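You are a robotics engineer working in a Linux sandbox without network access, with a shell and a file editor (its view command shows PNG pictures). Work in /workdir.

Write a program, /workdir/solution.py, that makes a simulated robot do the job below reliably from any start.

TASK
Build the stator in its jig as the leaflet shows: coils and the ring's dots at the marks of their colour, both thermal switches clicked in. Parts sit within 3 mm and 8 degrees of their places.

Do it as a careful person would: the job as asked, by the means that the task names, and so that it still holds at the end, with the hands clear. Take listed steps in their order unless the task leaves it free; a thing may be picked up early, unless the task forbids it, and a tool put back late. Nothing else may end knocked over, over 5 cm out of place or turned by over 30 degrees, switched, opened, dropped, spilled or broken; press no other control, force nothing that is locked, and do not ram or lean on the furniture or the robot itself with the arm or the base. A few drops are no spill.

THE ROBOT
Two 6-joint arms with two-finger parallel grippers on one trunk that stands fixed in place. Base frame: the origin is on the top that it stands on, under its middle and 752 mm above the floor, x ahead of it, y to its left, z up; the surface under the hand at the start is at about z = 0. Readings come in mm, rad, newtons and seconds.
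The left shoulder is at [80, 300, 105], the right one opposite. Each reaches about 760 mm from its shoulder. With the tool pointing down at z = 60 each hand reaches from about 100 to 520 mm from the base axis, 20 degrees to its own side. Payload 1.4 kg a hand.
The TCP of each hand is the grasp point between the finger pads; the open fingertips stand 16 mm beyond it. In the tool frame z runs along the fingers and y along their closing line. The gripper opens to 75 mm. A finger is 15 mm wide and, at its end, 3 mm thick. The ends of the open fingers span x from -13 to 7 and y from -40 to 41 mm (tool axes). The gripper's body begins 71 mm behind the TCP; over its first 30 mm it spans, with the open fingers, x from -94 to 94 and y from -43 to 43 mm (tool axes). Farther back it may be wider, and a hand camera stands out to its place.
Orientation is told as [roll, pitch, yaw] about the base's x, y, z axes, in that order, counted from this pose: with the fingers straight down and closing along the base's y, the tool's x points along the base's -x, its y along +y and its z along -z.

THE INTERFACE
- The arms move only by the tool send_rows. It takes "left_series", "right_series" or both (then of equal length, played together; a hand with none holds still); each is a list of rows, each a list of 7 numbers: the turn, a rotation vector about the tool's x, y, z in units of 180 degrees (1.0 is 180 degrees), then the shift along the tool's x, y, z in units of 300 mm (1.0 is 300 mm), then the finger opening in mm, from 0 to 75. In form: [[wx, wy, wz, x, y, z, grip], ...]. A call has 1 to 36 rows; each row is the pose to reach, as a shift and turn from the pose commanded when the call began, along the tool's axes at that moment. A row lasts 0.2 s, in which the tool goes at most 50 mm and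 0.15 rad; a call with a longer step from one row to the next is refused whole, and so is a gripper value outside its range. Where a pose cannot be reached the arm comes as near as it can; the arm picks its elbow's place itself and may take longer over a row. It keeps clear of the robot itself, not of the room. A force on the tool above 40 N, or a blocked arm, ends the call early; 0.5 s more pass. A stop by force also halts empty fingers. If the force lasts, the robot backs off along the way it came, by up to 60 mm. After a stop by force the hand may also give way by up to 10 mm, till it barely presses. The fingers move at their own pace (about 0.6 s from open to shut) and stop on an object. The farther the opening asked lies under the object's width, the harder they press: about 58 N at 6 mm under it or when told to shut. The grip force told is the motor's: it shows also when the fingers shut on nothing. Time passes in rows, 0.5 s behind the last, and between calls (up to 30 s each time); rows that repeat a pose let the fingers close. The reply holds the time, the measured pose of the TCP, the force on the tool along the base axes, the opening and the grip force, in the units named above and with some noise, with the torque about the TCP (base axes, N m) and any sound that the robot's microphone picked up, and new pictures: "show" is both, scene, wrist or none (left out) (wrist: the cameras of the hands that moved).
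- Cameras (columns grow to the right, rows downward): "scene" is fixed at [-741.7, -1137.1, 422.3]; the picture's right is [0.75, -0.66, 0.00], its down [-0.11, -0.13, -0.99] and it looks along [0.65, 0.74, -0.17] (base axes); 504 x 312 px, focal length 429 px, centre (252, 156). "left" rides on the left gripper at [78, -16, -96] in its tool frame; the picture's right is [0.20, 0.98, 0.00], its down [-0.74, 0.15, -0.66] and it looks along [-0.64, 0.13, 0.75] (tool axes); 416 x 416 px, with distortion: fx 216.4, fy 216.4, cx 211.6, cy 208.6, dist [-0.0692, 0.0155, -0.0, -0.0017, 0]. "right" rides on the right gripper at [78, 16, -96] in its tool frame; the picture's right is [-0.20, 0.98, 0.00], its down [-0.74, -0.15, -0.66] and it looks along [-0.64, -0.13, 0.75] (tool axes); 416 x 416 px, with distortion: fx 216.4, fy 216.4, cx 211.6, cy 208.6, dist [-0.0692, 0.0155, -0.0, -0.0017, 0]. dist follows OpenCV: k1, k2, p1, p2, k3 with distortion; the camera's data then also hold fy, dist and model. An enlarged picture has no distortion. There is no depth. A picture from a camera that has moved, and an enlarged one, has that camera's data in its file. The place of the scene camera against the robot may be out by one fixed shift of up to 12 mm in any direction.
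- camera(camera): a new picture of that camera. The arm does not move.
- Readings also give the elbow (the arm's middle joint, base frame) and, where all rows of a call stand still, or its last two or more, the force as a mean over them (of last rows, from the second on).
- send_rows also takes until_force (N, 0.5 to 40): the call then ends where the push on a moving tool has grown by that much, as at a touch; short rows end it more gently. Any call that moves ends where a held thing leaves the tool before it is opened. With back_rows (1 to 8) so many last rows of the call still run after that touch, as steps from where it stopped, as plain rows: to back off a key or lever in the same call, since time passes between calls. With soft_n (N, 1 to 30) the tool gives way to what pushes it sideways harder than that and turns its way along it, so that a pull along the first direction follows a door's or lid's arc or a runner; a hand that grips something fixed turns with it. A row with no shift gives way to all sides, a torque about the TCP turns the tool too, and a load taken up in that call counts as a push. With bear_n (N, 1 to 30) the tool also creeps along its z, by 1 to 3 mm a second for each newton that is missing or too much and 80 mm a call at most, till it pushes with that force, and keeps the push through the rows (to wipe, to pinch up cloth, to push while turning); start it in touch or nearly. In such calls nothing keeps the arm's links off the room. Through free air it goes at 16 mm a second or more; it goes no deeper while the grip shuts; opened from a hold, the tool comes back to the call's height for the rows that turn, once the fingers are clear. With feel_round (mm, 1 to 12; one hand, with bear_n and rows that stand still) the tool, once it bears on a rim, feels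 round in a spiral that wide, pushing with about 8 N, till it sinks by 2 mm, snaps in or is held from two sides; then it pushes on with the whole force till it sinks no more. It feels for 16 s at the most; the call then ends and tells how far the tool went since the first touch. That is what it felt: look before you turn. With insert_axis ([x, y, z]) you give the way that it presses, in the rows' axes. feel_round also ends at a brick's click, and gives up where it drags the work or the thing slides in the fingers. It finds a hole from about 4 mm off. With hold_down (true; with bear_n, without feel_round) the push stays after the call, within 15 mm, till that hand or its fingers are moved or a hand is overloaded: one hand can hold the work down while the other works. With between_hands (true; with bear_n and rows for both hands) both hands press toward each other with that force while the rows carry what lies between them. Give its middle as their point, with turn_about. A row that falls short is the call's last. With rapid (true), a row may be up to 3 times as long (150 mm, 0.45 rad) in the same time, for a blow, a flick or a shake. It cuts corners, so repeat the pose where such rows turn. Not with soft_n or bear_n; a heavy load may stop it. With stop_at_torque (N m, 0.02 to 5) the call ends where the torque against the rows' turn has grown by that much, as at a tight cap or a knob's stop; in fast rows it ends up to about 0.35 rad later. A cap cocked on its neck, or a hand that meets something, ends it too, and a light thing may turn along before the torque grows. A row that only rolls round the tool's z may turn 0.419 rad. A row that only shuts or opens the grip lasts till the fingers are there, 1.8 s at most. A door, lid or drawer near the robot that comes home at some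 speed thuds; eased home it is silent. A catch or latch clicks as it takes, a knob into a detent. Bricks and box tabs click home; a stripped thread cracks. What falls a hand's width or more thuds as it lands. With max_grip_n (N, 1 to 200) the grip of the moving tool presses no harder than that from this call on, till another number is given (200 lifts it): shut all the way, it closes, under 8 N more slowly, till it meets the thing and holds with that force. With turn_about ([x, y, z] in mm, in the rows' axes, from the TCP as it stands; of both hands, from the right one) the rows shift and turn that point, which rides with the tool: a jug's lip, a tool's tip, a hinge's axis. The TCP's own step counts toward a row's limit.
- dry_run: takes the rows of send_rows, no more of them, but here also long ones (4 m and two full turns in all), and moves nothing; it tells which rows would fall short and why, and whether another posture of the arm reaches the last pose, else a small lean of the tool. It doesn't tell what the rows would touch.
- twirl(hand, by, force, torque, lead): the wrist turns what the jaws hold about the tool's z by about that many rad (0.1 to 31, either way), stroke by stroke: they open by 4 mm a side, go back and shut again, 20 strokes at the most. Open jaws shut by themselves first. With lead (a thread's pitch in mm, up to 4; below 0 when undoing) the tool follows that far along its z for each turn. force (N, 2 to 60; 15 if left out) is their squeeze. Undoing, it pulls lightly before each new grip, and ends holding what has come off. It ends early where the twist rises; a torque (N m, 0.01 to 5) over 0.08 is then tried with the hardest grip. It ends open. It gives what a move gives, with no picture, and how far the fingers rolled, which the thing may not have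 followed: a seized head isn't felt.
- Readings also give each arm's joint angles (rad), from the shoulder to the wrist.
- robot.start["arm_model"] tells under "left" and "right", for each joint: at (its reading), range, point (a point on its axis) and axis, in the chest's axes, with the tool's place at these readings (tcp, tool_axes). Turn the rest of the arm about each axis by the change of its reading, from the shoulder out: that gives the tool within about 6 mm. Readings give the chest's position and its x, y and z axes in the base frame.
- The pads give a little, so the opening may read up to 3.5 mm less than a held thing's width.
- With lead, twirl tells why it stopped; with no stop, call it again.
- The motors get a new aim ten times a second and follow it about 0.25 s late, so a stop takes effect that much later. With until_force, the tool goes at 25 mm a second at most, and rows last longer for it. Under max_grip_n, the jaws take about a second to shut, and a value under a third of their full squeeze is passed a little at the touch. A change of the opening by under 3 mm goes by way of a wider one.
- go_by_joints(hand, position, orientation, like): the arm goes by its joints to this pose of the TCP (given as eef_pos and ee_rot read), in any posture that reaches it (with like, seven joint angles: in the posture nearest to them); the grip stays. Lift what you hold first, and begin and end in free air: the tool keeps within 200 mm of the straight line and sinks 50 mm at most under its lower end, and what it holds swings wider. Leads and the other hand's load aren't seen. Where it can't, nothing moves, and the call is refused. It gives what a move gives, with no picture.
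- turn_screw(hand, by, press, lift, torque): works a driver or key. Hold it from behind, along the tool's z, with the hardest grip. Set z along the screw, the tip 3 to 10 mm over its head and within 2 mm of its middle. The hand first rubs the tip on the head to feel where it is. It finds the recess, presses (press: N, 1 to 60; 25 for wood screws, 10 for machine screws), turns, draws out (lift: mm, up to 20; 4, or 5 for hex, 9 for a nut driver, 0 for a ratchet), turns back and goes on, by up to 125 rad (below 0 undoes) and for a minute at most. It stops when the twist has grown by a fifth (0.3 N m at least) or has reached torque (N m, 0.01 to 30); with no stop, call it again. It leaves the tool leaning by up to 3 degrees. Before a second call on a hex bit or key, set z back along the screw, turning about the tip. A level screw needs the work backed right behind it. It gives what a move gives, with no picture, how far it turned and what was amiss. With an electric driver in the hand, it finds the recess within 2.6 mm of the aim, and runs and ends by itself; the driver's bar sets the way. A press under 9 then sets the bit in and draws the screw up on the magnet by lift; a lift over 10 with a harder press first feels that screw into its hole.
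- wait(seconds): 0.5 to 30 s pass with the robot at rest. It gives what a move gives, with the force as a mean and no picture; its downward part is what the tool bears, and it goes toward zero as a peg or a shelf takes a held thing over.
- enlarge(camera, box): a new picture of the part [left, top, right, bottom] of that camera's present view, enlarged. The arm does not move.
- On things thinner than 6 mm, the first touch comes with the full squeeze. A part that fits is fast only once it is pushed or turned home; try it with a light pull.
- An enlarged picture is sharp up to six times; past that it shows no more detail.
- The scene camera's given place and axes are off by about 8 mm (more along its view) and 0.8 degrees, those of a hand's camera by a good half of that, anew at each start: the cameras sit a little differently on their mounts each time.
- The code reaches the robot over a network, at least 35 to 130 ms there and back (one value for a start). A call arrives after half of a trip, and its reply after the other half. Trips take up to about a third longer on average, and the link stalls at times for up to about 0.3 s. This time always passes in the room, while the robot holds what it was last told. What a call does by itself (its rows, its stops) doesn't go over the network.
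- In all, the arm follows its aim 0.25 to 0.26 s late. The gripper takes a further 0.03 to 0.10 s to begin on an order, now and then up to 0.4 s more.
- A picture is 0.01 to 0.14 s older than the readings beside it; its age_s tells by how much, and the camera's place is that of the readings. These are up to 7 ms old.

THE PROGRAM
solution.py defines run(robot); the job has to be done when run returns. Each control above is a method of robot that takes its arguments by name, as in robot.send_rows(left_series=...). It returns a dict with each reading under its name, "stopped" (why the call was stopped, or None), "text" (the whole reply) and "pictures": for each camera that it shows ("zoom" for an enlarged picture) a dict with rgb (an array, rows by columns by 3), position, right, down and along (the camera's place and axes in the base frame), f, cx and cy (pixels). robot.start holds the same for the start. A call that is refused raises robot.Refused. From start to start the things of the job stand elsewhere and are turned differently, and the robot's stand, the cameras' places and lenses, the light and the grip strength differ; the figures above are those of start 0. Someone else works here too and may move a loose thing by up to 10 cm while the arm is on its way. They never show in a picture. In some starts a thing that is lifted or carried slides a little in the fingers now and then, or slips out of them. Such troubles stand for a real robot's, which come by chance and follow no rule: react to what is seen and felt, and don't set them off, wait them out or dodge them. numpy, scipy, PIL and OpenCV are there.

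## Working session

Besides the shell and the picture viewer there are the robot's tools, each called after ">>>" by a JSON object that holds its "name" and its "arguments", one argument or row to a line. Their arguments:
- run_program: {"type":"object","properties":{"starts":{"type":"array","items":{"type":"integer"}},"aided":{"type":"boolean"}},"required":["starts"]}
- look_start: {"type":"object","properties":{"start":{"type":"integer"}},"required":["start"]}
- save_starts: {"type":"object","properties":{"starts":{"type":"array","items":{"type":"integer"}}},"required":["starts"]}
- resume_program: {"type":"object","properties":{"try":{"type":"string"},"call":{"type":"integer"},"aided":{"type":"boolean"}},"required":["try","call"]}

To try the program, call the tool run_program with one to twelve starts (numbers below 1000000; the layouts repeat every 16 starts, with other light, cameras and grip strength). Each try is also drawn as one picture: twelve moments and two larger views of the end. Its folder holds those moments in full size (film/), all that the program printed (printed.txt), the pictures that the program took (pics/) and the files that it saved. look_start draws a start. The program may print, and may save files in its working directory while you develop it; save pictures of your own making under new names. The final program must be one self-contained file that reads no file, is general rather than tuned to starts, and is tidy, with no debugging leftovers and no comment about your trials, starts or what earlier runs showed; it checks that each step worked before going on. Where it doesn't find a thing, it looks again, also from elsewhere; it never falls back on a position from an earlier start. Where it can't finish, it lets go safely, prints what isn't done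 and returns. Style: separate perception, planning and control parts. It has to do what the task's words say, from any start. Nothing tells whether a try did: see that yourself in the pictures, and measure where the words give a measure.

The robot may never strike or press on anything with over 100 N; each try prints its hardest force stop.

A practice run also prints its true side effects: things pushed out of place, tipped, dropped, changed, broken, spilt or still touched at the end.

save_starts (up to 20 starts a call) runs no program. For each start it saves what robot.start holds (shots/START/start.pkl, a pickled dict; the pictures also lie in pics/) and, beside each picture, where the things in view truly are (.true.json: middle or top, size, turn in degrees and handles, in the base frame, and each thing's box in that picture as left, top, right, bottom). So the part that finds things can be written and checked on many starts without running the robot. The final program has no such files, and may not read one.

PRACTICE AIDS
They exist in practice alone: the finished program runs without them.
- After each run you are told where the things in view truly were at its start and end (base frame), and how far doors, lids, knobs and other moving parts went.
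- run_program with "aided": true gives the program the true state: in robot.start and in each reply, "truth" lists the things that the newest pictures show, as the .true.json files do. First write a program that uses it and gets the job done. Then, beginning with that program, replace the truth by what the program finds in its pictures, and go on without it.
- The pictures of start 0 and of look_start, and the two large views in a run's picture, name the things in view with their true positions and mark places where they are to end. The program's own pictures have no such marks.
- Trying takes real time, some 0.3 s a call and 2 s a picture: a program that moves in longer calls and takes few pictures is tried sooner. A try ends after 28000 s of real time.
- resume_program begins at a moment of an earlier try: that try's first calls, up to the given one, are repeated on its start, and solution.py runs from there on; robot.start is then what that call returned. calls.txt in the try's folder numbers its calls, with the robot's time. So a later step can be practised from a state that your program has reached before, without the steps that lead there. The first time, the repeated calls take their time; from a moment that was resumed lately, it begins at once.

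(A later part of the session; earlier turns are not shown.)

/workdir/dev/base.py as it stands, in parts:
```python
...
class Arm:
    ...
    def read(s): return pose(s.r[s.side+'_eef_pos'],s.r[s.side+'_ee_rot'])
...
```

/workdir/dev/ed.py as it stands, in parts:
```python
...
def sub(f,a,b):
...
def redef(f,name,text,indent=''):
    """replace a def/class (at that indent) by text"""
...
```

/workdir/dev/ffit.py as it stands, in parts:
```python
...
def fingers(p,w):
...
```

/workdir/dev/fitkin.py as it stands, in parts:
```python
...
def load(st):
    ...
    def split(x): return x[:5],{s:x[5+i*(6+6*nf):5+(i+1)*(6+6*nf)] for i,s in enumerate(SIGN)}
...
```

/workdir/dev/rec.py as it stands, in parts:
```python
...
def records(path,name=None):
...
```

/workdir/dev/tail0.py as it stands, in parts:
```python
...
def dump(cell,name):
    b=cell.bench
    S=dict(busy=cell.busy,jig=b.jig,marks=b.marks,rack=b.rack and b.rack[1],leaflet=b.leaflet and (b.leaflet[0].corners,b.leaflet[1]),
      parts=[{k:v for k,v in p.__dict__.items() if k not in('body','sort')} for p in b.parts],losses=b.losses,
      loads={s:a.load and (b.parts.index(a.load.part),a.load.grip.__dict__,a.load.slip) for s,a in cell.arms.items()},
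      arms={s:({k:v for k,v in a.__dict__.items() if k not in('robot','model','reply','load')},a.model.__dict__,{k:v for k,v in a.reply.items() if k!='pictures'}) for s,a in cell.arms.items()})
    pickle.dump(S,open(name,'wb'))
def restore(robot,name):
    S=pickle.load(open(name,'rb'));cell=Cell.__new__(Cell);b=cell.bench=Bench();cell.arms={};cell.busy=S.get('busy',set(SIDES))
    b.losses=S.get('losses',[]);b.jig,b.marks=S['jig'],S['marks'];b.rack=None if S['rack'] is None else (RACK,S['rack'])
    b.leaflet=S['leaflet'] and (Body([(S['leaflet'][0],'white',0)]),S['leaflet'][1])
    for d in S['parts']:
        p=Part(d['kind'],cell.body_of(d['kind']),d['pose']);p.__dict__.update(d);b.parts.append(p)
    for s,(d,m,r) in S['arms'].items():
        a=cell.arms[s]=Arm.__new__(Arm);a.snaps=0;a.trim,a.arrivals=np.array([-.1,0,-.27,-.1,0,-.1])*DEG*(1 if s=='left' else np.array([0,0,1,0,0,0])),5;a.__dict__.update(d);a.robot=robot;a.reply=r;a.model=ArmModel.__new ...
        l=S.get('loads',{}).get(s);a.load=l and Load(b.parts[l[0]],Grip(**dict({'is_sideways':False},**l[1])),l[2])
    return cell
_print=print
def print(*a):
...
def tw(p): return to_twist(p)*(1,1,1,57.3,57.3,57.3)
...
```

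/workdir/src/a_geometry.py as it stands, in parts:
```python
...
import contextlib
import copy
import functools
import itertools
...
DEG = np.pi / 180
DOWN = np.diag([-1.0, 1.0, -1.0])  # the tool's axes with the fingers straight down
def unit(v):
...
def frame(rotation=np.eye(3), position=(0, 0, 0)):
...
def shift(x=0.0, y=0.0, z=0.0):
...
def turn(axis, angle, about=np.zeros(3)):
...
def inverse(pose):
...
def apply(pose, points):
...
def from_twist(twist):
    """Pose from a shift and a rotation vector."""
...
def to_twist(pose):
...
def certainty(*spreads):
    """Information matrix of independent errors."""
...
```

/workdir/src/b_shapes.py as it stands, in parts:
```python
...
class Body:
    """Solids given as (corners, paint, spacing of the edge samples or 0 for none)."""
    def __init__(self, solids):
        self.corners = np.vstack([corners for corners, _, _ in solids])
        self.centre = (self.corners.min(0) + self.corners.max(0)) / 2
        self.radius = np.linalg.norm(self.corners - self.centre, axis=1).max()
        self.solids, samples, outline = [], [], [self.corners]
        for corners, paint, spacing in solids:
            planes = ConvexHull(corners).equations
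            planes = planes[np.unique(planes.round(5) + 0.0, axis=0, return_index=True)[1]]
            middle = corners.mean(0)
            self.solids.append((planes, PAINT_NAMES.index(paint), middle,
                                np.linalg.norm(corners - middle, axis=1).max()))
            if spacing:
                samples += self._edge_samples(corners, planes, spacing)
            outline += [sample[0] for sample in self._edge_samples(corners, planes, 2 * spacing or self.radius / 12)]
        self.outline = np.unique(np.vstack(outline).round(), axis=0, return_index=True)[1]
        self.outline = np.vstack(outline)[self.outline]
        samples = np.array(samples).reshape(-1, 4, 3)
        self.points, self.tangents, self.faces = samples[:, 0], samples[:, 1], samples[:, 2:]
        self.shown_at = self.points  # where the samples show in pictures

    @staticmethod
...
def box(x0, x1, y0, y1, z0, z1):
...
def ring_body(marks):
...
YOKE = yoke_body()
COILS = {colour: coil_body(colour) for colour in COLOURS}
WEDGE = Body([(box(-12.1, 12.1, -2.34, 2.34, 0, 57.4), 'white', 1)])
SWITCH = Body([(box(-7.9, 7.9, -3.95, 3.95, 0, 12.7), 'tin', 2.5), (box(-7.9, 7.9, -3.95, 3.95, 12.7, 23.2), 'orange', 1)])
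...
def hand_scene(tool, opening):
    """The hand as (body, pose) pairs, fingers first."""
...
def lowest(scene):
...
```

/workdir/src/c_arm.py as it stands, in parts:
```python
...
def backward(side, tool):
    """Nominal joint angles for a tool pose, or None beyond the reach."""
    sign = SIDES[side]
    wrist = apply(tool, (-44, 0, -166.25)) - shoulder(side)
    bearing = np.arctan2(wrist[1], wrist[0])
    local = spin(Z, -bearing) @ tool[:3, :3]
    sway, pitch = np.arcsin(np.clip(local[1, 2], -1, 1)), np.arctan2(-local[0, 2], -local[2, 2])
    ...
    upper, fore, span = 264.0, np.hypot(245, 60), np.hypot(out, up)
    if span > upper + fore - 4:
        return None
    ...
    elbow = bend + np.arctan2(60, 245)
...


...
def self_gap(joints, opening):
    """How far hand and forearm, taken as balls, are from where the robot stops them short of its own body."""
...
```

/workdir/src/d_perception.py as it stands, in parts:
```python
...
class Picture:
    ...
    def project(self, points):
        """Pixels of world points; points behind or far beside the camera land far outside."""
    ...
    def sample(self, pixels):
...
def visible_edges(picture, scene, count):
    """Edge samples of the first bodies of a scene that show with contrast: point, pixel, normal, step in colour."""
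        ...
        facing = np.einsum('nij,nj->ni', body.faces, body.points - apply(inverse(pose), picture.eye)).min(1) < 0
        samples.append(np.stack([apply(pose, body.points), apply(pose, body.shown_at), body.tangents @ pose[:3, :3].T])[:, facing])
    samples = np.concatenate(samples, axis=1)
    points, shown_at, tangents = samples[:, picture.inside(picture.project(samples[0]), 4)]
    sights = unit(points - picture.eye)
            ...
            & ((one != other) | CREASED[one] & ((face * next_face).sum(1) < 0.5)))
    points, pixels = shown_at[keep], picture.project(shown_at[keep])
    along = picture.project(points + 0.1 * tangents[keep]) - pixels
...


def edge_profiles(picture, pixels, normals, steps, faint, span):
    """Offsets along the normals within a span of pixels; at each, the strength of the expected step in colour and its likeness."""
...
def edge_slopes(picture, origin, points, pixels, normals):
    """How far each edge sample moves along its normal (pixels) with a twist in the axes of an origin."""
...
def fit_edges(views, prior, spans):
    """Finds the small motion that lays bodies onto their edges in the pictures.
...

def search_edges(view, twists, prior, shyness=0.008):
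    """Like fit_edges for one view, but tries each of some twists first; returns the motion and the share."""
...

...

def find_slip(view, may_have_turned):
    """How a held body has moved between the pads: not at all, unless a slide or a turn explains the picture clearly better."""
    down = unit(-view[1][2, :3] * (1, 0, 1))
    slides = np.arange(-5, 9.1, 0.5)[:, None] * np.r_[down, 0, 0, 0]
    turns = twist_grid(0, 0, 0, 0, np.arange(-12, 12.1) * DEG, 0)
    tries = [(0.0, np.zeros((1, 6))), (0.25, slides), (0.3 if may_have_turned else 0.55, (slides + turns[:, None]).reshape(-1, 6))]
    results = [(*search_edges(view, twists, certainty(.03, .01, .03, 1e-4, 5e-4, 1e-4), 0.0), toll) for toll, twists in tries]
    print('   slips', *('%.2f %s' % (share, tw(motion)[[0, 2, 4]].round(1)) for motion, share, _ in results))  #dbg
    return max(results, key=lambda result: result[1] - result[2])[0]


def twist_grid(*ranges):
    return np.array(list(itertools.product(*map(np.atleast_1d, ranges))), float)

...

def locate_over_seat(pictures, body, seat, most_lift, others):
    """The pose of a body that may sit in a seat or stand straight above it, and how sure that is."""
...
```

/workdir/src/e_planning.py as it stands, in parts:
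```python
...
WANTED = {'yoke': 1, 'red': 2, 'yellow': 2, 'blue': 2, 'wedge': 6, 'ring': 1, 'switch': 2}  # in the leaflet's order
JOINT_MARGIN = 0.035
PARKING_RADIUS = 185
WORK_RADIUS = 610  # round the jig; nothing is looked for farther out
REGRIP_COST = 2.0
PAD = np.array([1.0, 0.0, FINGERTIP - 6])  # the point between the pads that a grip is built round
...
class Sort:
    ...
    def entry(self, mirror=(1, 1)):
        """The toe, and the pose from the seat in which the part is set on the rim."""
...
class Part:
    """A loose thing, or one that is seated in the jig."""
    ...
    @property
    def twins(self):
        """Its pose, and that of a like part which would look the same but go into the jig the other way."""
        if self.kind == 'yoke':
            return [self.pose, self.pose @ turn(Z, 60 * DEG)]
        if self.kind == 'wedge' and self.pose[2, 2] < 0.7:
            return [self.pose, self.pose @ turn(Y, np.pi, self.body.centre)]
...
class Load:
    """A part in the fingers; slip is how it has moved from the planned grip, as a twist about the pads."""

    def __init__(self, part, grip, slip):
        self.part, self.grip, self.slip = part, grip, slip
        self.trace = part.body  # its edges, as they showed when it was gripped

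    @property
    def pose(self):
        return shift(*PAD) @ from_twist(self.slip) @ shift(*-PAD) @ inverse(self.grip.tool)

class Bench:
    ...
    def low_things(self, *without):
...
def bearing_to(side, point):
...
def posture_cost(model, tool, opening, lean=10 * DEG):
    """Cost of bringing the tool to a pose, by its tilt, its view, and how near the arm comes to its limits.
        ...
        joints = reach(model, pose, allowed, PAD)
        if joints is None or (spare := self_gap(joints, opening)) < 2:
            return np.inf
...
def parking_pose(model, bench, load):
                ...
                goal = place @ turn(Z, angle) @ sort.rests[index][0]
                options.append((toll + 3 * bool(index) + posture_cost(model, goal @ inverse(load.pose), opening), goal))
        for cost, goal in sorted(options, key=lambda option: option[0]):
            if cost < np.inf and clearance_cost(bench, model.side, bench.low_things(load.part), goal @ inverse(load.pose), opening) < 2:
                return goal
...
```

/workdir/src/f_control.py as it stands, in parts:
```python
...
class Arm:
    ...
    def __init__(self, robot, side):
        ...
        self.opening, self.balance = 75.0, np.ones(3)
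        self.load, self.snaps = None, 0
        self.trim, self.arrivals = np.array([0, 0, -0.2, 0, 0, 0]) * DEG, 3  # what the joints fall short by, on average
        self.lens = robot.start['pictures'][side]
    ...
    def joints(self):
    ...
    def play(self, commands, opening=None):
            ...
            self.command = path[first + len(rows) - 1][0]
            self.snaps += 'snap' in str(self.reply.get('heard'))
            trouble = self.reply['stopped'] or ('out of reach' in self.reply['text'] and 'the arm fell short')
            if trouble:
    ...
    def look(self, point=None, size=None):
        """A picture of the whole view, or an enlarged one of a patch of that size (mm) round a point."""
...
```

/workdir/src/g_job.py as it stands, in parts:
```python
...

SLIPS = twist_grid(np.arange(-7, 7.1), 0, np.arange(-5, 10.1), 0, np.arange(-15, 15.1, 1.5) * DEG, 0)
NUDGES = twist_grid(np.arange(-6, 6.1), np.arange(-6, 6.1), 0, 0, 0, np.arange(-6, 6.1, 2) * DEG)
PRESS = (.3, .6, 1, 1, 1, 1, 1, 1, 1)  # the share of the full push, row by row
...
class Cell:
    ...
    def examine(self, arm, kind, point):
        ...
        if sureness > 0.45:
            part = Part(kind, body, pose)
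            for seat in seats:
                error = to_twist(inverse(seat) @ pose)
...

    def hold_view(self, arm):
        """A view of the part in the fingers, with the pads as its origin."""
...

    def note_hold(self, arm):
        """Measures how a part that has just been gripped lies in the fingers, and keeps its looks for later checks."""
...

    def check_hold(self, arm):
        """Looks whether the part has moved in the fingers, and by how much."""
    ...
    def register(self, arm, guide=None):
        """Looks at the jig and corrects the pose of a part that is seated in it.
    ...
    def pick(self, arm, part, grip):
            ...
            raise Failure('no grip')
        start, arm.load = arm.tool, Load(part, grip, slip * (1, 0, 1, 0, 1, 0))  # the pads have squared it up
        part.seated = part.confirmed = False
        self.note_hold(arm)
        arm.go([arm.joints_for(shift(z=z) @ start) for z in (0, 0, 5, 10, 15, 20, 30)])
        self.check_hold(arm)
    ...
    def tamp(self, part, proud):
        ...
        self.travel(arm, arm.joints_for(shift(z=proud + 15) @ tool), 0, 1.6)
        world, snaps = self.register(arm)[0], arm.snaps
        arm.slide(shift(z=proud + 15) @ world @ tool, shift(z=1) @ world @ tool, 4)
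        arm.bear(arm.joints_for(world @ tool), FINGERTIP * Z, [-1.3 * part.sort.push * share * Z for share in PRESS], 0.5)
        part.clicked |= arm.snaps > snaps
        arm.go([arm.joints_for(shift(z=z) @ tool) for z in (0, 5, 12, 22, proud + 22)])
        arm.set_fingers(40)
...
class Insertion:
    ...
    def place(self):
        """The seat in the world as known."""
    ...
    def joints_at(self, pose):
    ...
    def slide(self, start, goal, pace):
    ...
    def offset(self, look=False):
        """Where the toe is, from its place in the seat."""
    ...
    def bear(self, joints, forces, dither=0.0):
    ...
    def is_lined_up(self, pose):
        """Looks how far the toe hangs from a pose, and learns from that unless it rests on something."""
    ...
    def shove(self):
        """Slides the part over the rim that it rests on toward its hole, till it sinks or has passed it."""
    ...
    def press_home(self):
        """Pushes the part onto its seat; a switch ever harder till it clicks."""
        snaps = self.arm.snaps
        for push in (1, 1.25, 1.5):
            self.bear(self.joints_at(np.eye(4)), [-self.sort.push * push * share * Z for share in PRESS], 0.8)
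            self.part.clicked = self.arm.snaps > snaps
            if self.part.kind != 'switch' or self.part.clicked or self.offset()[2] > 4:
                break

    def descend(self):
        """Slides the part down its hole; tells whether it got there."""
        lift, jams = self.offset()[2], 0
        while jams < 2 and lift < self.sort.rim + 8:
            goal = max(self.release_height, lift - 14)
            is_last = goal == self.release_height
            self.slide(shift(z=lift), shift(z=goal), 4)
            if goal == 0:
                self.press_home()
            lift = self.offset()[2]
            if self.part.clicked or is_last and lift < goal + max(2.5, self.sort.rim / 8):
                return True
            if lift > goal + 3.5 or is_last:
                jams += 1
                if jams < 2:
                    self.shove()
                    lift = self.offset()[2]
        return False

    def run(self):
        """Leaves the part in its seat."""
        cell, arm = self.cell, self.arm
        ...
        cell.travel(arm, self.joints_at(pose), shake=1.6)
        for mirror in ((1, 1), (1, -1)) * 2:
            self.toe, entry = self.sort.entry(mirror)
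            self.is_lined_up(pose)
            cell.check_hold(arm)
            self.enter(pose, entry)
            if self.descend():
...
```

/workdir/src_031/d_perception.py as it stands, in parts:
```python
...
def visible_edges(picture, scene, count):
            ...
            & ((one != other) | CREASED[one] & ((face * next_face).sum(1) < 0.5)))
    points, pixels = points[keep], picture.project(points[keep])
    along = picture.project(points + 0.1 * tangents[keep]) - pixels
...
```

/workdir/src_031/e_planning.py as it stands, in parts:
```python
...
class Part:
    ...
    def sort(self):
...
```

View /workdir/pics/m.png

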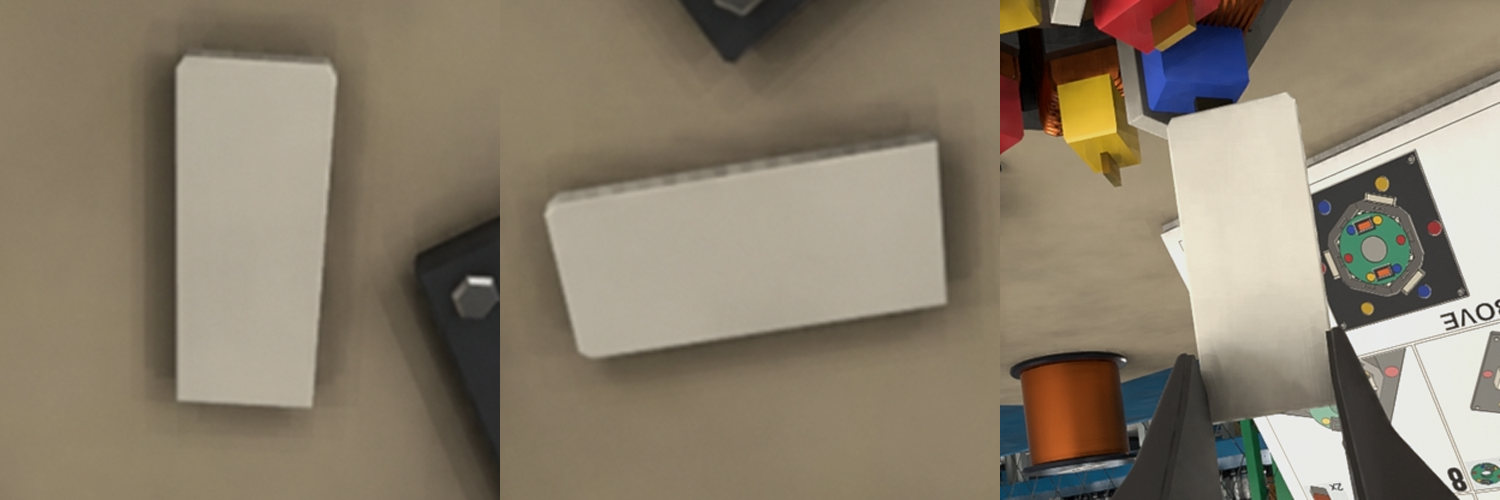

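```bash
cd /workdir && cat > dev/do.py <<'EOF'
exec(open('/workdir/dev/ed.py').read())
sub('b_shapes.py',"WEDGE = Body([(box(-12.1, 12.1, -2.34, 2.34, 0, 57.4), 'white', 1)])",
"WEDGE = Body([(np.vstack([box(-12.1, 12.1, -2.34, 2.34, 2, 57.4), box(-10.6, 10.6, -2.34, 2.34, 0, 2)[:4]]), 'white', 1)])")
sub('a_geometry.py',"import copy\n","")
sub('b_shapes.py',"        self.shown_at = self.points  # where the samples show in pictures\n","")
sub('d_perception.py',"np.stack([apply(pose, body.points), apply(pose, body.shown_at), body.tangents","np.stack([apply(pose, body.points), body.tangents")
sub('d_perception.py',"points, shown_at, tangents = samples","points, tangents = samples")
sub('d_perception.py',"points, pixels = shown_at[keep], picture.project(shown_at[keep])","points, pixels = points[keep], picture.project(points[keep])")
sub('e_planning.py',"        self.trace = part.body  # its edges, as they showed when it was gripped\n","")
redef('d_perception.py','traced','')
redef('d_perception.py','search_edges','''
def edge_merits(view, twists):
    """For each edge sample of a view and each of some twists: how far it moves (mm), and how clear an edge it meets.

    Also returns what each sample counts for.
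    """
    picture, origin, movers, others = view
    points, pixels, normals, steps, faint = visible_edges(picture, [(body, origin @ pose) for body, pose in movers] + others, len(movers))
    if len(points) < 5:
        return np.zeros((1, len(twists))), np.zeros((1, len(twists))), np.ones(1)
    moves, scale = edge_slopes(picture, origin, points, pixels, normals) @ twists.T, picture.scale(points.mean(0))
    offsets, strength, likeness = edge_profiles(picture, pixels, normals, steps, faint, min(abs(moves).max(), 20 * scale) + 1)
    merit = np.float32(np.tanh(np.maximum(strength, 0) / 20) * likeness ** 2)
    merit = sum(share * cv2.dilate(merit, np.ones((1, 2 * int(2 * slack * scale) + 1))) for share, slack in ((0.6, 0.7), (0.4, 0.3)))
    index = np.clip(2 * (moves - offsets[0]) + 0.5, 0, len(offsets) - 1).astype(int)
    return moves / scale, np.take_along_axis(merit, index, 1), np.where(faint, 0.3, 1)


def search_edges(view, twists, prior, shyness=0.008):
    """Like fit_edges for one view, but tries each of some twists first; returns the motion and the share."""
    picture, origin, movers, others = view
    moves, merits, worth = edge_merits(view, twists)
    merits, results = worth @ merits, [(np.eye(4), 0.0)]
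    while len(results) < 5 and merits.any():
        best = merits.argmax()
        start = from_twist(twists[best])
        motion, _, share = fit_edges([(picture, origin @ start, movers, others)], prior, (1.5, 1, 0.7, 0.6))
        results.append((start @ motion, share))
        merits[abs(moves - moves[:, [best]]).mean(0) < 0.7] = 0
    return max(results, key=lambda entry: entry[1] - shyness * np.sqrt(to_twist(entry[0]) @ prior @ to_twist(entry[0])))
''')
redef('d_perception.py','find_slip','''
def find_slip(view, may_have_turned):
    """How a held body has moved between the pads: not at all, unless a slide or a turn explains the picture clearly better."""
    slides, turns = twist_grid(np.arange(-5, 9.1, 0.5), np.arange(-12, 12.1) * DEG).T
    twists = np.outer(slides, np.r_[unit(-view[1][2, :3] * (1, 0, 1)), 0, 0, 0]) + np.outer(turns, np.r_[0, 0, 0, Y])
    moves, merits, worth = edge_merits(view, twists)
    weights = worth * (np.ptp(moves[:, turns == 0], axis=1) > 3.5)
    merits = weights @ merits / (weights.sum() + 1)
    tolls = 0.15 * (slides != 0) + 0.005 * abs(slides) + (0.1 if may_have_turned else 0.3) * (turns != 0) + 0.3 * abs(turns)
    best = (merits - tolls).argmax()
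    print('   slips', weights.sum(), '%.2f' % merits[tolls == 0][0], *('%.2f %.1f %d' % (merits[k], slides[k], turns[k] / DEG) for k in ((merits - 9 * abs(turns)).argmax(), merits.argmax())), 'SLID' * bool(tolls[best]))  #dbg
    return from_twist(twists[best])
''')
EOF
python3 dev/do.py; cat > dev/t4.py <<'EOF'
exec(open('/workdir/dev/sl.py').read())
def real(b,marks):
    for k,B in (('yoke',YOKE),('wedge',WEDGE),('switch',SWITCH),('coil',None),('ring',ring_body(marks))):
        if abs(b.radius-(B or COILS['red']).radius)<0.3: return k,B or b
L=[];_print=print;print=lambda *a:L.append(' '.join(map(lambda x:x if isinstance(x,str) else '%.0f'%x,a)))
for run in sys.argv[1:]:
    marks=pickle.load(open(glob.glob('/workdir/runs/'+run+'/state*.pkl')[0],'rb'))['marks'];tb=None
    for name,n,a,k,r in records('/workdir/runs/'+run):
        if name=='fit_edges' and a[2]==(2,1.2,.8,.6):
            p,o,m,ot=a[0][0];kind,B=real(m[0][0],marks);local=m[0][1];cnt=0
        if name=='search_edges' and len(a[1])>3000:
            p,o,m,ot=a[0];cnt+=1;txt=''
            mo=find_slip((p,o,[(B,local)],ot),cnt>2);local=mo@local
            if cnt==1:
                m2,_,sh=fit_edges([(p,o,[(B,local)],ot)],certainty(.25,.2,.15,.003,.001,.003),(1.2,.8,.6));txt='%.2f %s'%(sh,tw(m2).round(1))
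                if sh>.5: local=m2@local
            v=[float(x) for x in L[-1].split()[1:9]]
            if 'SLID' in L[-1] or v[2]-v[1]>.1 or v[5]-v[1]>.2 or v[1]<.25: _print(run[4:],n,kind,cnt,L[-1][8:],txt)
EOF
time python3 dev/t4.py 040_start14 040_start1 040_start10 040_start9 | cut -c1-130
```

```text
start14 133 yoke 3  119 0.12 0.54 7.0 0 0.67 4.0 4 SLID 
start14 157 coil 1  86 0.60 0.71 -1.0 0 0.71 -1.0 0  0.75 [-0.2 -0.1 -0.3  0.6  0.   0. ]
start14 191 coil 1  54 0.48 0.79 -1.5 0 0.84 -1.0 -2 SLID 0.80 [ 0.1  0.1  0.4 -0.5 -0.   0.2]
start14 218 coil 1  77 0.38 0.64 -1.5 0 0.66 -1.5 -1 SLID 0.71 [-0.5  0.3  0.5 -0.1 -0.1 -0.1]
start14 357 wedge 1  14 0.39 0.72 -4.0 0 0.74 -4.5 1 SLID 0.94 [-0.2 -0.  -0.1  0.1  0.  -0.1]
start14 388 wedge 1  16 0.63 0.76 -5.0 0 0.88 -2.0 11  0.24 [ 0.1 -0.6 -0.   0.5  0.  -0.1]
start14 391 wedge 2  21 0.47 0.61 -3.0 0 0.89 -0.5 8 SLID 
start14 427 wedge 1  36 0.58 0.83 -1.0 0 0.84 -0.5 -1 SLID 0.76 [ 0.3  0.4 -0.  -0.1 -0.   0.2]
start14 469 wedge 1  72 0.18 0.54 -1.0 0 0.58 -4.0 6 SLID 0.65 [-0.   0.2 -0.1  0.3  0.  -0.3]
start14 500 wedge 2  49 0.34 0.49 1.5 0 0.71 -1.0 7  
start14 526 wedge 3  47 0.31 0.48 2.5 0 0.70 -2.0 12 SLID 
start14 557 wedge 4  36 0.19 0.35 1.5 0 0.48 -2.0 12 SLID 
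start1 116 yoke 1  147 0.59 0.71 1.5 0 0.75 1.5 -1  0.96 [ 1.3  0.   0.2 -0.  -0.1  0.2]
start1 144 coil 1  91 0.66 0.81 -1.5 0 0.81 -1.5 0  0.79 [-0.3 -0.2 -0.3  0.3  0.   0. ]
start1 268 coil 1  62 0.37 0.53 -2.5 0 0.64 -1.5 -1  0.70 [-0.7  0.2 -0.2 -0.2 -0.  -0. ]
start1 272 coil 2  62 0.37 0.51 1.0 0 0.54 2.0 -1  
start1 463 wedge 1  9 0.15 0.67 -2.0 0 0.67 -2.0 -1 SLID 0.97 [-0.6 -0.1 -0.1 -0.1 -0.  -0.2]
start1 496 wedge 2  4 0.28 0.43 -1.5 0 0.45 -4.0 -10  
start1 596 switch 1  22 0.35 0.54 -1.0 0 0.56 -1.0 -1 SLID 0.28 [-0.4 -0.7 -0.2 -0.2  0.  -0.1]
start10 317 coil 1  0 0.00 0.00 -5.0 0 0.00 -5.0 -12  0.57 [-0.7  0.3  0.  -0.1 -0.  -0.2]
start10 321 coil 2  0 0.00 0.00 -5.0 0 0.00 -5.0 -12  
start10 372 wedge 1  8 0.39 0.70 -2.0 0 0.70 -3.0 -1 SLID 0.98 [-0.4 -0.   0.   0.2 -0.1 -0.1]
start10 531 wedge 1  16 0.36 0.59 -5.0 0 0.78 -3.5 6 SLID 0.80 [2.1 0.4 0.4 0.  0.  0.1]
start10 534 wedge 2  22 0.61 0.78 3.0 0 0.87 2.5 1 SLID 
real	0m23.860s
user	0m28.308s
sys	0m0.524s
```

```bash
cd /workdir && grep -v 'world' runs/040_start14/out.txt | sed -n '/^== yoke/,/done yoke/p' | cut -c1-110 | tail -n +6 | head -40; for r in 1 10; do grep -v 'world' runs/040_start$r/out.txt | sed -n '/^== yoke/,/done yoke/p' | cut -c1-110 | grep "offset\|seated"; done
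```

```text
 note 0.78 [-0.04 -0.01  0.2  -0.    0.02 -0.  ] [ 2.23 -0.01  0.56 -0.    0.06 -0.  ] 316 width 10.7
 hold 0.96 0.97  [-0.02  0.03  0.07  0.08 -0.08  0.01] [2.22 0.   0.57 0.09 0.03 0.01] width 10.7
  offset True [ 0.03 -2.29 54.04] [-0.36  0.16 -0.07] [-1.0, 0.1, -6.7]
 hold 0.96 0.96  [ 0.    0.07  0.11  0.01 -0.03  0.01] [2.22 0.05 0.59 0.14 0.02 0.  ] width 10.7
  offset True [-3.03  0.41 17.71] [-0.23  2.04 -0.17] [-0.6, -0.1, -5.8]
  offset False [-6.87 -1.66  8.48] [-0.58  3.27 -0.04] [-0.8, -0.5, -6.0]
  offset False [ 3.16 -2.58  6.27] [-0.87  1.65 -0.47] [-0.4, 0.0, -3.4]
  offset False [ 2.52 -0.95  5.72] [-0.29 -0.69  0.05] [-0.8, -0.5, -1.4]
  offset True [ 2.43 -0.65  5.66] [-0.39 -0.41  0.03] [-0.8, -0.5, -1.4]
  offset False [ 1.72 -0.44  5.68] [-0.56 -0.27  0.31] [-1.0, -0.1, -2.1]
  offset False [ 1.55 -0.72  5.55] [-0.61 -0.11  0.28] [-0.2, 0.2, -1.8]
  offset False [ 1.49 -0.73  5.35] [-0.61 -0.11  0.26] [2.2, 0.0, -0.9]
  offset False [ 1.27 -0.05  5.27] [-0.56 -0.01  0.39] [1.4, -0.8, -3.1]
  offset False [ 1.22 -0.29  5.34] [-0.51 -0.04  0.35] [2.6, -0.1, -2.4]
  offset False [ 1.13 -0.19  5.27] [-0.56 -0.01  0.35] [4.0, 1.3, -0.5]
  offset False [ 0.97 -0.11  5.17] [-0.56 -0.01  0.34] [2.9, -0.6, -2.2]
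  offset False [ 0.79 -0.54  5.06] [-0.45  0.06  0.31] [3.3, 0.5, -1.4]
  offset False [0.62 0.07 5.16] [-0.45  0.06  0.43] [3.9, 0.7, -1.5]
  offset False [0.45 0.02 4.89] [-0.59  0.19  0.43] [3.0, -0.3, -2.0]
  offset False [0.45 0.02 4.89] [-0.59  0.19  0.43] [3.0, -0.3, -2.0]
  offset False [ 2.28 -1.13  5.04] [-0.48 -0.83  0.15] [-1.4, -0.4, -1.7]
  offset False [ 2.28 -1.13  5.04] [-0.48 -0.83  0.15] [-1.4, -0.4, -1.7]
  offset True [ 0.75  1.62 53.44] [-0.24 -0.03  0.26] [0.4, 0.2, -6.4]
 hold 0.14 0.94 SLID [2.32 0.   3.53 0.19 2.32 0.07] [4.57 0.05 4.02 0.33 2.35 0.07] width 10.7
  offset True [-3.9   0.16 17.51] [-0.18  2.14 -0.  ] [0.3, 0.5, -5.9]
  offset False [-7.29 -0.8  10.21] [-0.74  3.21  0.24] [-0.1, -0.6, -5.4]
  offset True [-6.33 -2.09 10.03] [-0.81  3.38  0.01] [-0.1, -0.6, -5.4]
  offset False [-7.3  -4.22  4.35] [-1.52  4.1   0.  ] [-3.6, -0.6, -5.9]
  offset False [-0.39 -1.69  0.97] [-1.09  2.73 -0.1 ] [-0.8, 0.1, -5.7]
  offset False [-0.11 -0.88 -0.52] [-0.06  0.23 -0.26] [0.3, -0.2, -3.9]
 seated 0.9 [-0.42  0.43 -0.3   0.01  0.1  -0.1 ] [0.86 0.92]
# 147 done yoke 32 197
  offset True [-1.6  -1.13 55.31] [-0.16  0.06 -0.19] [-1.6, 0.7, -5.9]
  offset True [-1.56  0.34 15.82] [-0.24  2.16  0.19] [-0.1, -0.6, -5.7]
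  offset True [-3.62 -0.53 13.27] [-0.3   2.73  0.26] [1.8, -1.4, -5.3]
  offset False [-9.32  3.19  5.33] [ 1.07  3.6  -0.03] [-0.8, 0.9, -5.8]
  offset False [-0.53  1.43  2.41] [0.91 2.13 0.18] [-0.7, -1.5, -4.1]
  offset False [-1.7  -0.22 -1.21] [ 0.13  0.28 -0.04] [-0.8, 0.2, -3.3]
 seated 0.92 [-0.36  0.72 -0.53 -0.06  0.23  0.26] [0.81 0.9 ]
  offset True [ 0.19  0.16 55.77] [ 0.01 -0.12  0.04] [-1.5, 0.4, -6.8]
  offset True [-3.4   1.5  16.93] [-0.1   2.14  0.35] [1.1, 0.0, -5.6]
  offset False [-7.77  2.74  5.58] [0.83 3.47 0.04] [-0.2, 1.0, -5.0]
  offset False [-0.62  0.2   1.13] [0.64 2.44 0.04] [-0.3, -0.9, -5.8]
  offset False [-0.57 -0.39 -0.66] [-0.01  0.05 -0.  ] [0.0, 0.8, -1.9]
 seated 0.95 [-0.38  0.02 -0.26  0.02  0.19  0.23] [0.84 0.92]
```

```bash
cd /workdir && cat > dev/do.py <<'EOF'
exec(open('/workdir/dev/ed.py').read())
redef('g_job.py','hold_view','','    ')
redef('g_job.py','note_hold','','    ')
redef('g_job.py','check_hold','''
    def check_hold(self, arm, may_have_turned=False):
        """Measures how the part lies in the fingers."""
        def view():
            return picture, picture.tool @ shift(*PAD), [(body, shift(*-PAD) @ load.pose)], picture.hand + self.bench.low_things(load.part)

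        load, body = arm.load, arm.load.part.body
        picture = arm.look(apply(arm.tool @ load.pose, body.centre), 2 * body.radius + 25)
        load.slip = find_slip(view(), may_have_turned) @ load.slip
        motion, _, share = fit_edges([view()], certainty(.25, .15, .15, .002, .001, .002), (1.2, 0.8, 0.6))
        if share > 0.55:
            load.slip = motion @ load.slip
        print(' hold', round(share, 2), tw(motion), tw(load.slip), 'width', arm.width)  #dbg
''','    ')
sub('g_job.py',"""Load(part, grip, slip * (1, 0, 1, 0, 1, 0))  # the pads have squared it up
        part.seated = part.confirmed = False
        self.note_hold(arm)
""","""Load(part, grip, from_twist(slip * (1, 0, 1, 0, 1, 0)))  # the pads have squared it up
        part.seated = part.confirmed = False
""")
sub('e_planning.py',"as a twist about the pads","as a motion about the pads")
sub('e_planning.py',"shift(*PAD) @ from_twist(self.slip) @ shift","shift(*PAD) @ self.slip @ shift")
sub('g_job.py',"""SLIPS = twist_grid(np.arange(-7, 7.1), 0, np.arange(-5, 10.1), 0, np.arange(-15, 15.1, 1.5) * DEG, 0)
""","")
sub('g_job.py',"""        snaps = self.arm.snaps
        for push in (1, 1.25, 1.5):
            self.bear(self.joints_at(np.eye(4)), [-self.sort.push * push * share * Z for share in PRESS], 0.8)
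            self.part.clicked = self.arm.snaps > snaps
""","""        for push in (1, 1.25, 1.5):
            self.bear(self.joints_at(np.eye(4)), [-self.sort.push * push * share * Z for share in PRESS], 0.8)
""")
redef('g_job.py','descend','''
    def descend(self):
        """Slides the part down its hole; tells whether it got there."""
        def is_home():
            return self.part.clicked or goal == self.release_height and self.offset()[2] < goal + max(2.5, self.sort.rim / 8)

        jams = 0
        while jams < 2 and (lift := self.offset()[2]) < self.sort.rim + 8:
            goal = max(self.release_height, lift - 14)
            self.slide(shift(z=lift), shift(z=goal), 4)
            if goal == 0:
                self.press_home()
            if not is_home() and (goal == self.release_height or self.offset()[2] > goal + 3.5):
                jams += 1
                self.cell.check_hold(self.arm)
                if jams < 2 and not is_home():
                    self.shove()
            if is_home():
                return True
        return False
''','    ')
sub('g_job.py',"""        for mirror in ((1, 1), (1, -1)) * 2:
            self.toe, entry = self.sort.entry(mirror)
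            self.is_lined_up(pose)
            cell.check_hold(arm)
""","""        for attempt in range(4):
            self.toe, entry = self.sort.entry((-1) ** attempt)
            self.is_lined_up(pose)
            cell.check_hold(arm, may_have_turned=attempt > 0)
""")
redef('e_planning.py','entry','''
    def entry(self, side):
        """The toe on one side (1 or -1), and the pose from the seat in which the part is set on the rim."""
        toe = self.toe * (1, side, 1)
        return toe, shift(*self.slack * (1, side), self.rim) @ turn(X, -side * self.lean[1], toe) @ turn(Y, self.lean[0], toe)
''','    ')
sub('f_control.py',"""            self.snaps += 'snap' in str(self.reply.get('heard'))
""","""            if self.pressed and 'snap' in str(self.reply.get('heard')):
                self.pressed.clicked = True
""")
sub('f_control.py',"        self.load, self.snaps = None, 0\n","        self.load = self.pressed = None  # what it holds, and the part that it last gripped or pressed on\n")
sub('g_job.py',"        part.seated = part.confirmed = False\n","        arm.pressed, part.seated, part.confirmed, part.clicked = part, False, False, False\n")
sub('g_job.py',"world, snaps = self.register(arm)[0], arm.snaps","world, arm.pressed = self.register(arm)[0], part")
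sub('g_job.py',"        part.clicked |= arm.snaps > snaps\n","")
redef('e_planning.py','twins','''
    def twins(self):
        """Its pose, and for the yoke also the like pose that brings another of its sides to the toe."""
        return [self.pose] + [self.pose @ turn(Z, 60 * DEG)] * (self.kind == 'yoke')
''','    ')
sub('g_job.py',"""            part = Part(kind, body, pose)
            for seat in seats:""","""            part = Part(kind, body, by_its_nose(pictures, pose) if kind == 'wedge' else pose)
            for seat in seats:""")
sub('d_perception.py',"def locate_over_seat(",'''def by_its_nose(pictures, pose):
    """Of the two poses in which a fallen wedge covers the same place, that in which its cut corners show darker than the square ones."""
    def brightness(pose):
        corners = (box(-11.6, 11.6, 0, 0, 0.6, 0.6) + 2.3 * Y * np.sign(apply(inverse(pose), picture.eye)[1]) for picture in pictures)
        return sum(picture.sample(picture.project(apply(pose, spots))[None]).sum() for picture, spots in zip(pictures, corners))

    return pose if pose[2, 2] > 0.9 else min(pose, pose @ turn(Y, np.pi, WEDGE.centre), key=brightness)


def locate_over_seat(''')
# reach
sub('c_arm.py',"if span > upper + fore - 4:","if span > upper + fore - 1:")
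sub('e_planning.py',"if joints is None or (spare := self_gap(joints, opening)) < 2:","if joints is None or joints[2] < LEAST_ELBOW or (spare := self_gap(joints, opening)) < 2:")
sub('e_planning.py',"JOINT_MARGIN = 0.035\n","JOINT_MARGIN = 0.035\nLEAST_ELBOW = 0.55  # leaves some millimetres of reach for corrections\n")
sub('e_planning.py',"""                options.append((toll + 3 * bool(index) + posture_cost(model, goal @ inverse(load.pose), opening), goal))
        for cost, goal in sorted(options, key=lambda option: option[0]):
""","""                options.append((toll + 3 * bool(index), goal))
        hanging = turn(Z, bearing_to(model.side, place[:3, 3])) @ frame(DOWN) @ load.pose  # to be laid down anyhow
        options.append((15, place @ shift(z=-lowest([(load.part.body, hanging)] + hand_scene(frame(DOWN), 0))) @ hanging))
        options = [(toll + posture_cost(model, goal @ inverse(load.pose), opening), goal) for toll, goal in options]
        for cost, goal in sorted(options, key=lambda option: option[0]):
""")
EOF
python3 dev/do.py; sed -i "s/a.snaps=0;/a.pressed=None;/; s/if k not in('robot','model','reply','load')/if k not in('robot','model','reply','load','pressed')/; s/,l\[2\])$/,l[2] if l[2].ndim==2 else from_twist(l[2]))/" dev/tail0.py; grep -n "pressed\|ndim" dev/tail0.py | cut -c1-80; ls runs/040_start9/pics | sed -n '75,100p' | tr '\n' ' '; ls runs/040_start9/*.pkl; cat runs/040_start9/pics/$(ls runs/040_start9/pics | grep json | sed -n 60p) | head -c 700
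```

```text
23:      arms={s:({k:v for k,v in a.__dict__.items() if k not in('robot','model'
32:        a=cell.arms[s]=Arm.__new__(Arm);a.pressed=None;a.trim,a.arrivals=np.a
33:        l=S.get('loads',{}).get(s);a.load=l and Load(b.parts[l[0]],Grip(**dic
084_zoom.json 084_zoom.png 086_zoom.json 086_zoom.png 089_right.json 089_right.png 091_right.json 091_right.png 094_right.json 094_right.png 096_right.json 096_right.png 097_zoom.json 097_zoom.png 098_zoom.json 098_zoom.png 099_zoom.json 099_zoom.png 100_zoom.json 100_zoom.png 103_right.json 103_right.png 104_zoom.json 104_zoom.png 105_zoom.json 105_zoom.png runs/040_start9/arrivals.pkl
runs/040_start9/rec.pkl
runs/040_start9/state109.pkl
runs/040_start9/state127.pkl
runs/040_start9/state196.pkl
runs/040_start9/state265.pkl
runs/040_start9/state334.pkl
runs/040_start9/state97.pkl
{"position": [314.0, 109.2, 127.2], "right": [-0.8481, 0.5295, 0.0225], "down": [0.4189, 0.6438, 0.6404], "along": [0.3246, 0.5524, -0.7678], "f": 379.8, "cx": 343.8, "cy": 235.6, "age_s": 0.024}
```

```bash
cd /workdir && ls && wc -l src/*.py && cat mk.sh && cat dev/x8.py && ls runs | tail -20
```

```text
__pycache__
dev
mk.sh
mont.py
pics
runs
shots
solution.py
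src
src_030
src_031
start0
    99 src/a_geometry.py
   206 src/b_shapes.py
   158 src/c_arm.py
   524 src/d_perception.py
   501 src/e_planning.py
   172 src/f_control.py
   620 src/g_job.py
  2280 total
#!/bin/sh
cd /workdir; cat src/[a-h]_*.py dev/rec.py dev/tail0.py "$@" > solution.py; python3 -m py_compile solution.py
import traceback
build=run
def run(robot):
    robot=Log(robot)
    for n in ('locate','search_edges','fit_edges','locate_anyhow','locate_over_seat'): record(n,lambda:robot.n)
    try: build(robot)
    except Exception as e:
        print(traceback.format_exc());_print('CRASH',robot.n,repr(e)[:200])
    _print(open('out.txt').read().strip().split('\n')[-1][:100])
031_start9
032_start0
033_start0
033_start1
034_start0
035_start4
036_start0
037_start1
037_start2
037_start3
037_start9
038_start5
039_start10
039_start13
039_start14
039_start4
040_start1
040_start10
040_start14
040_start9
```

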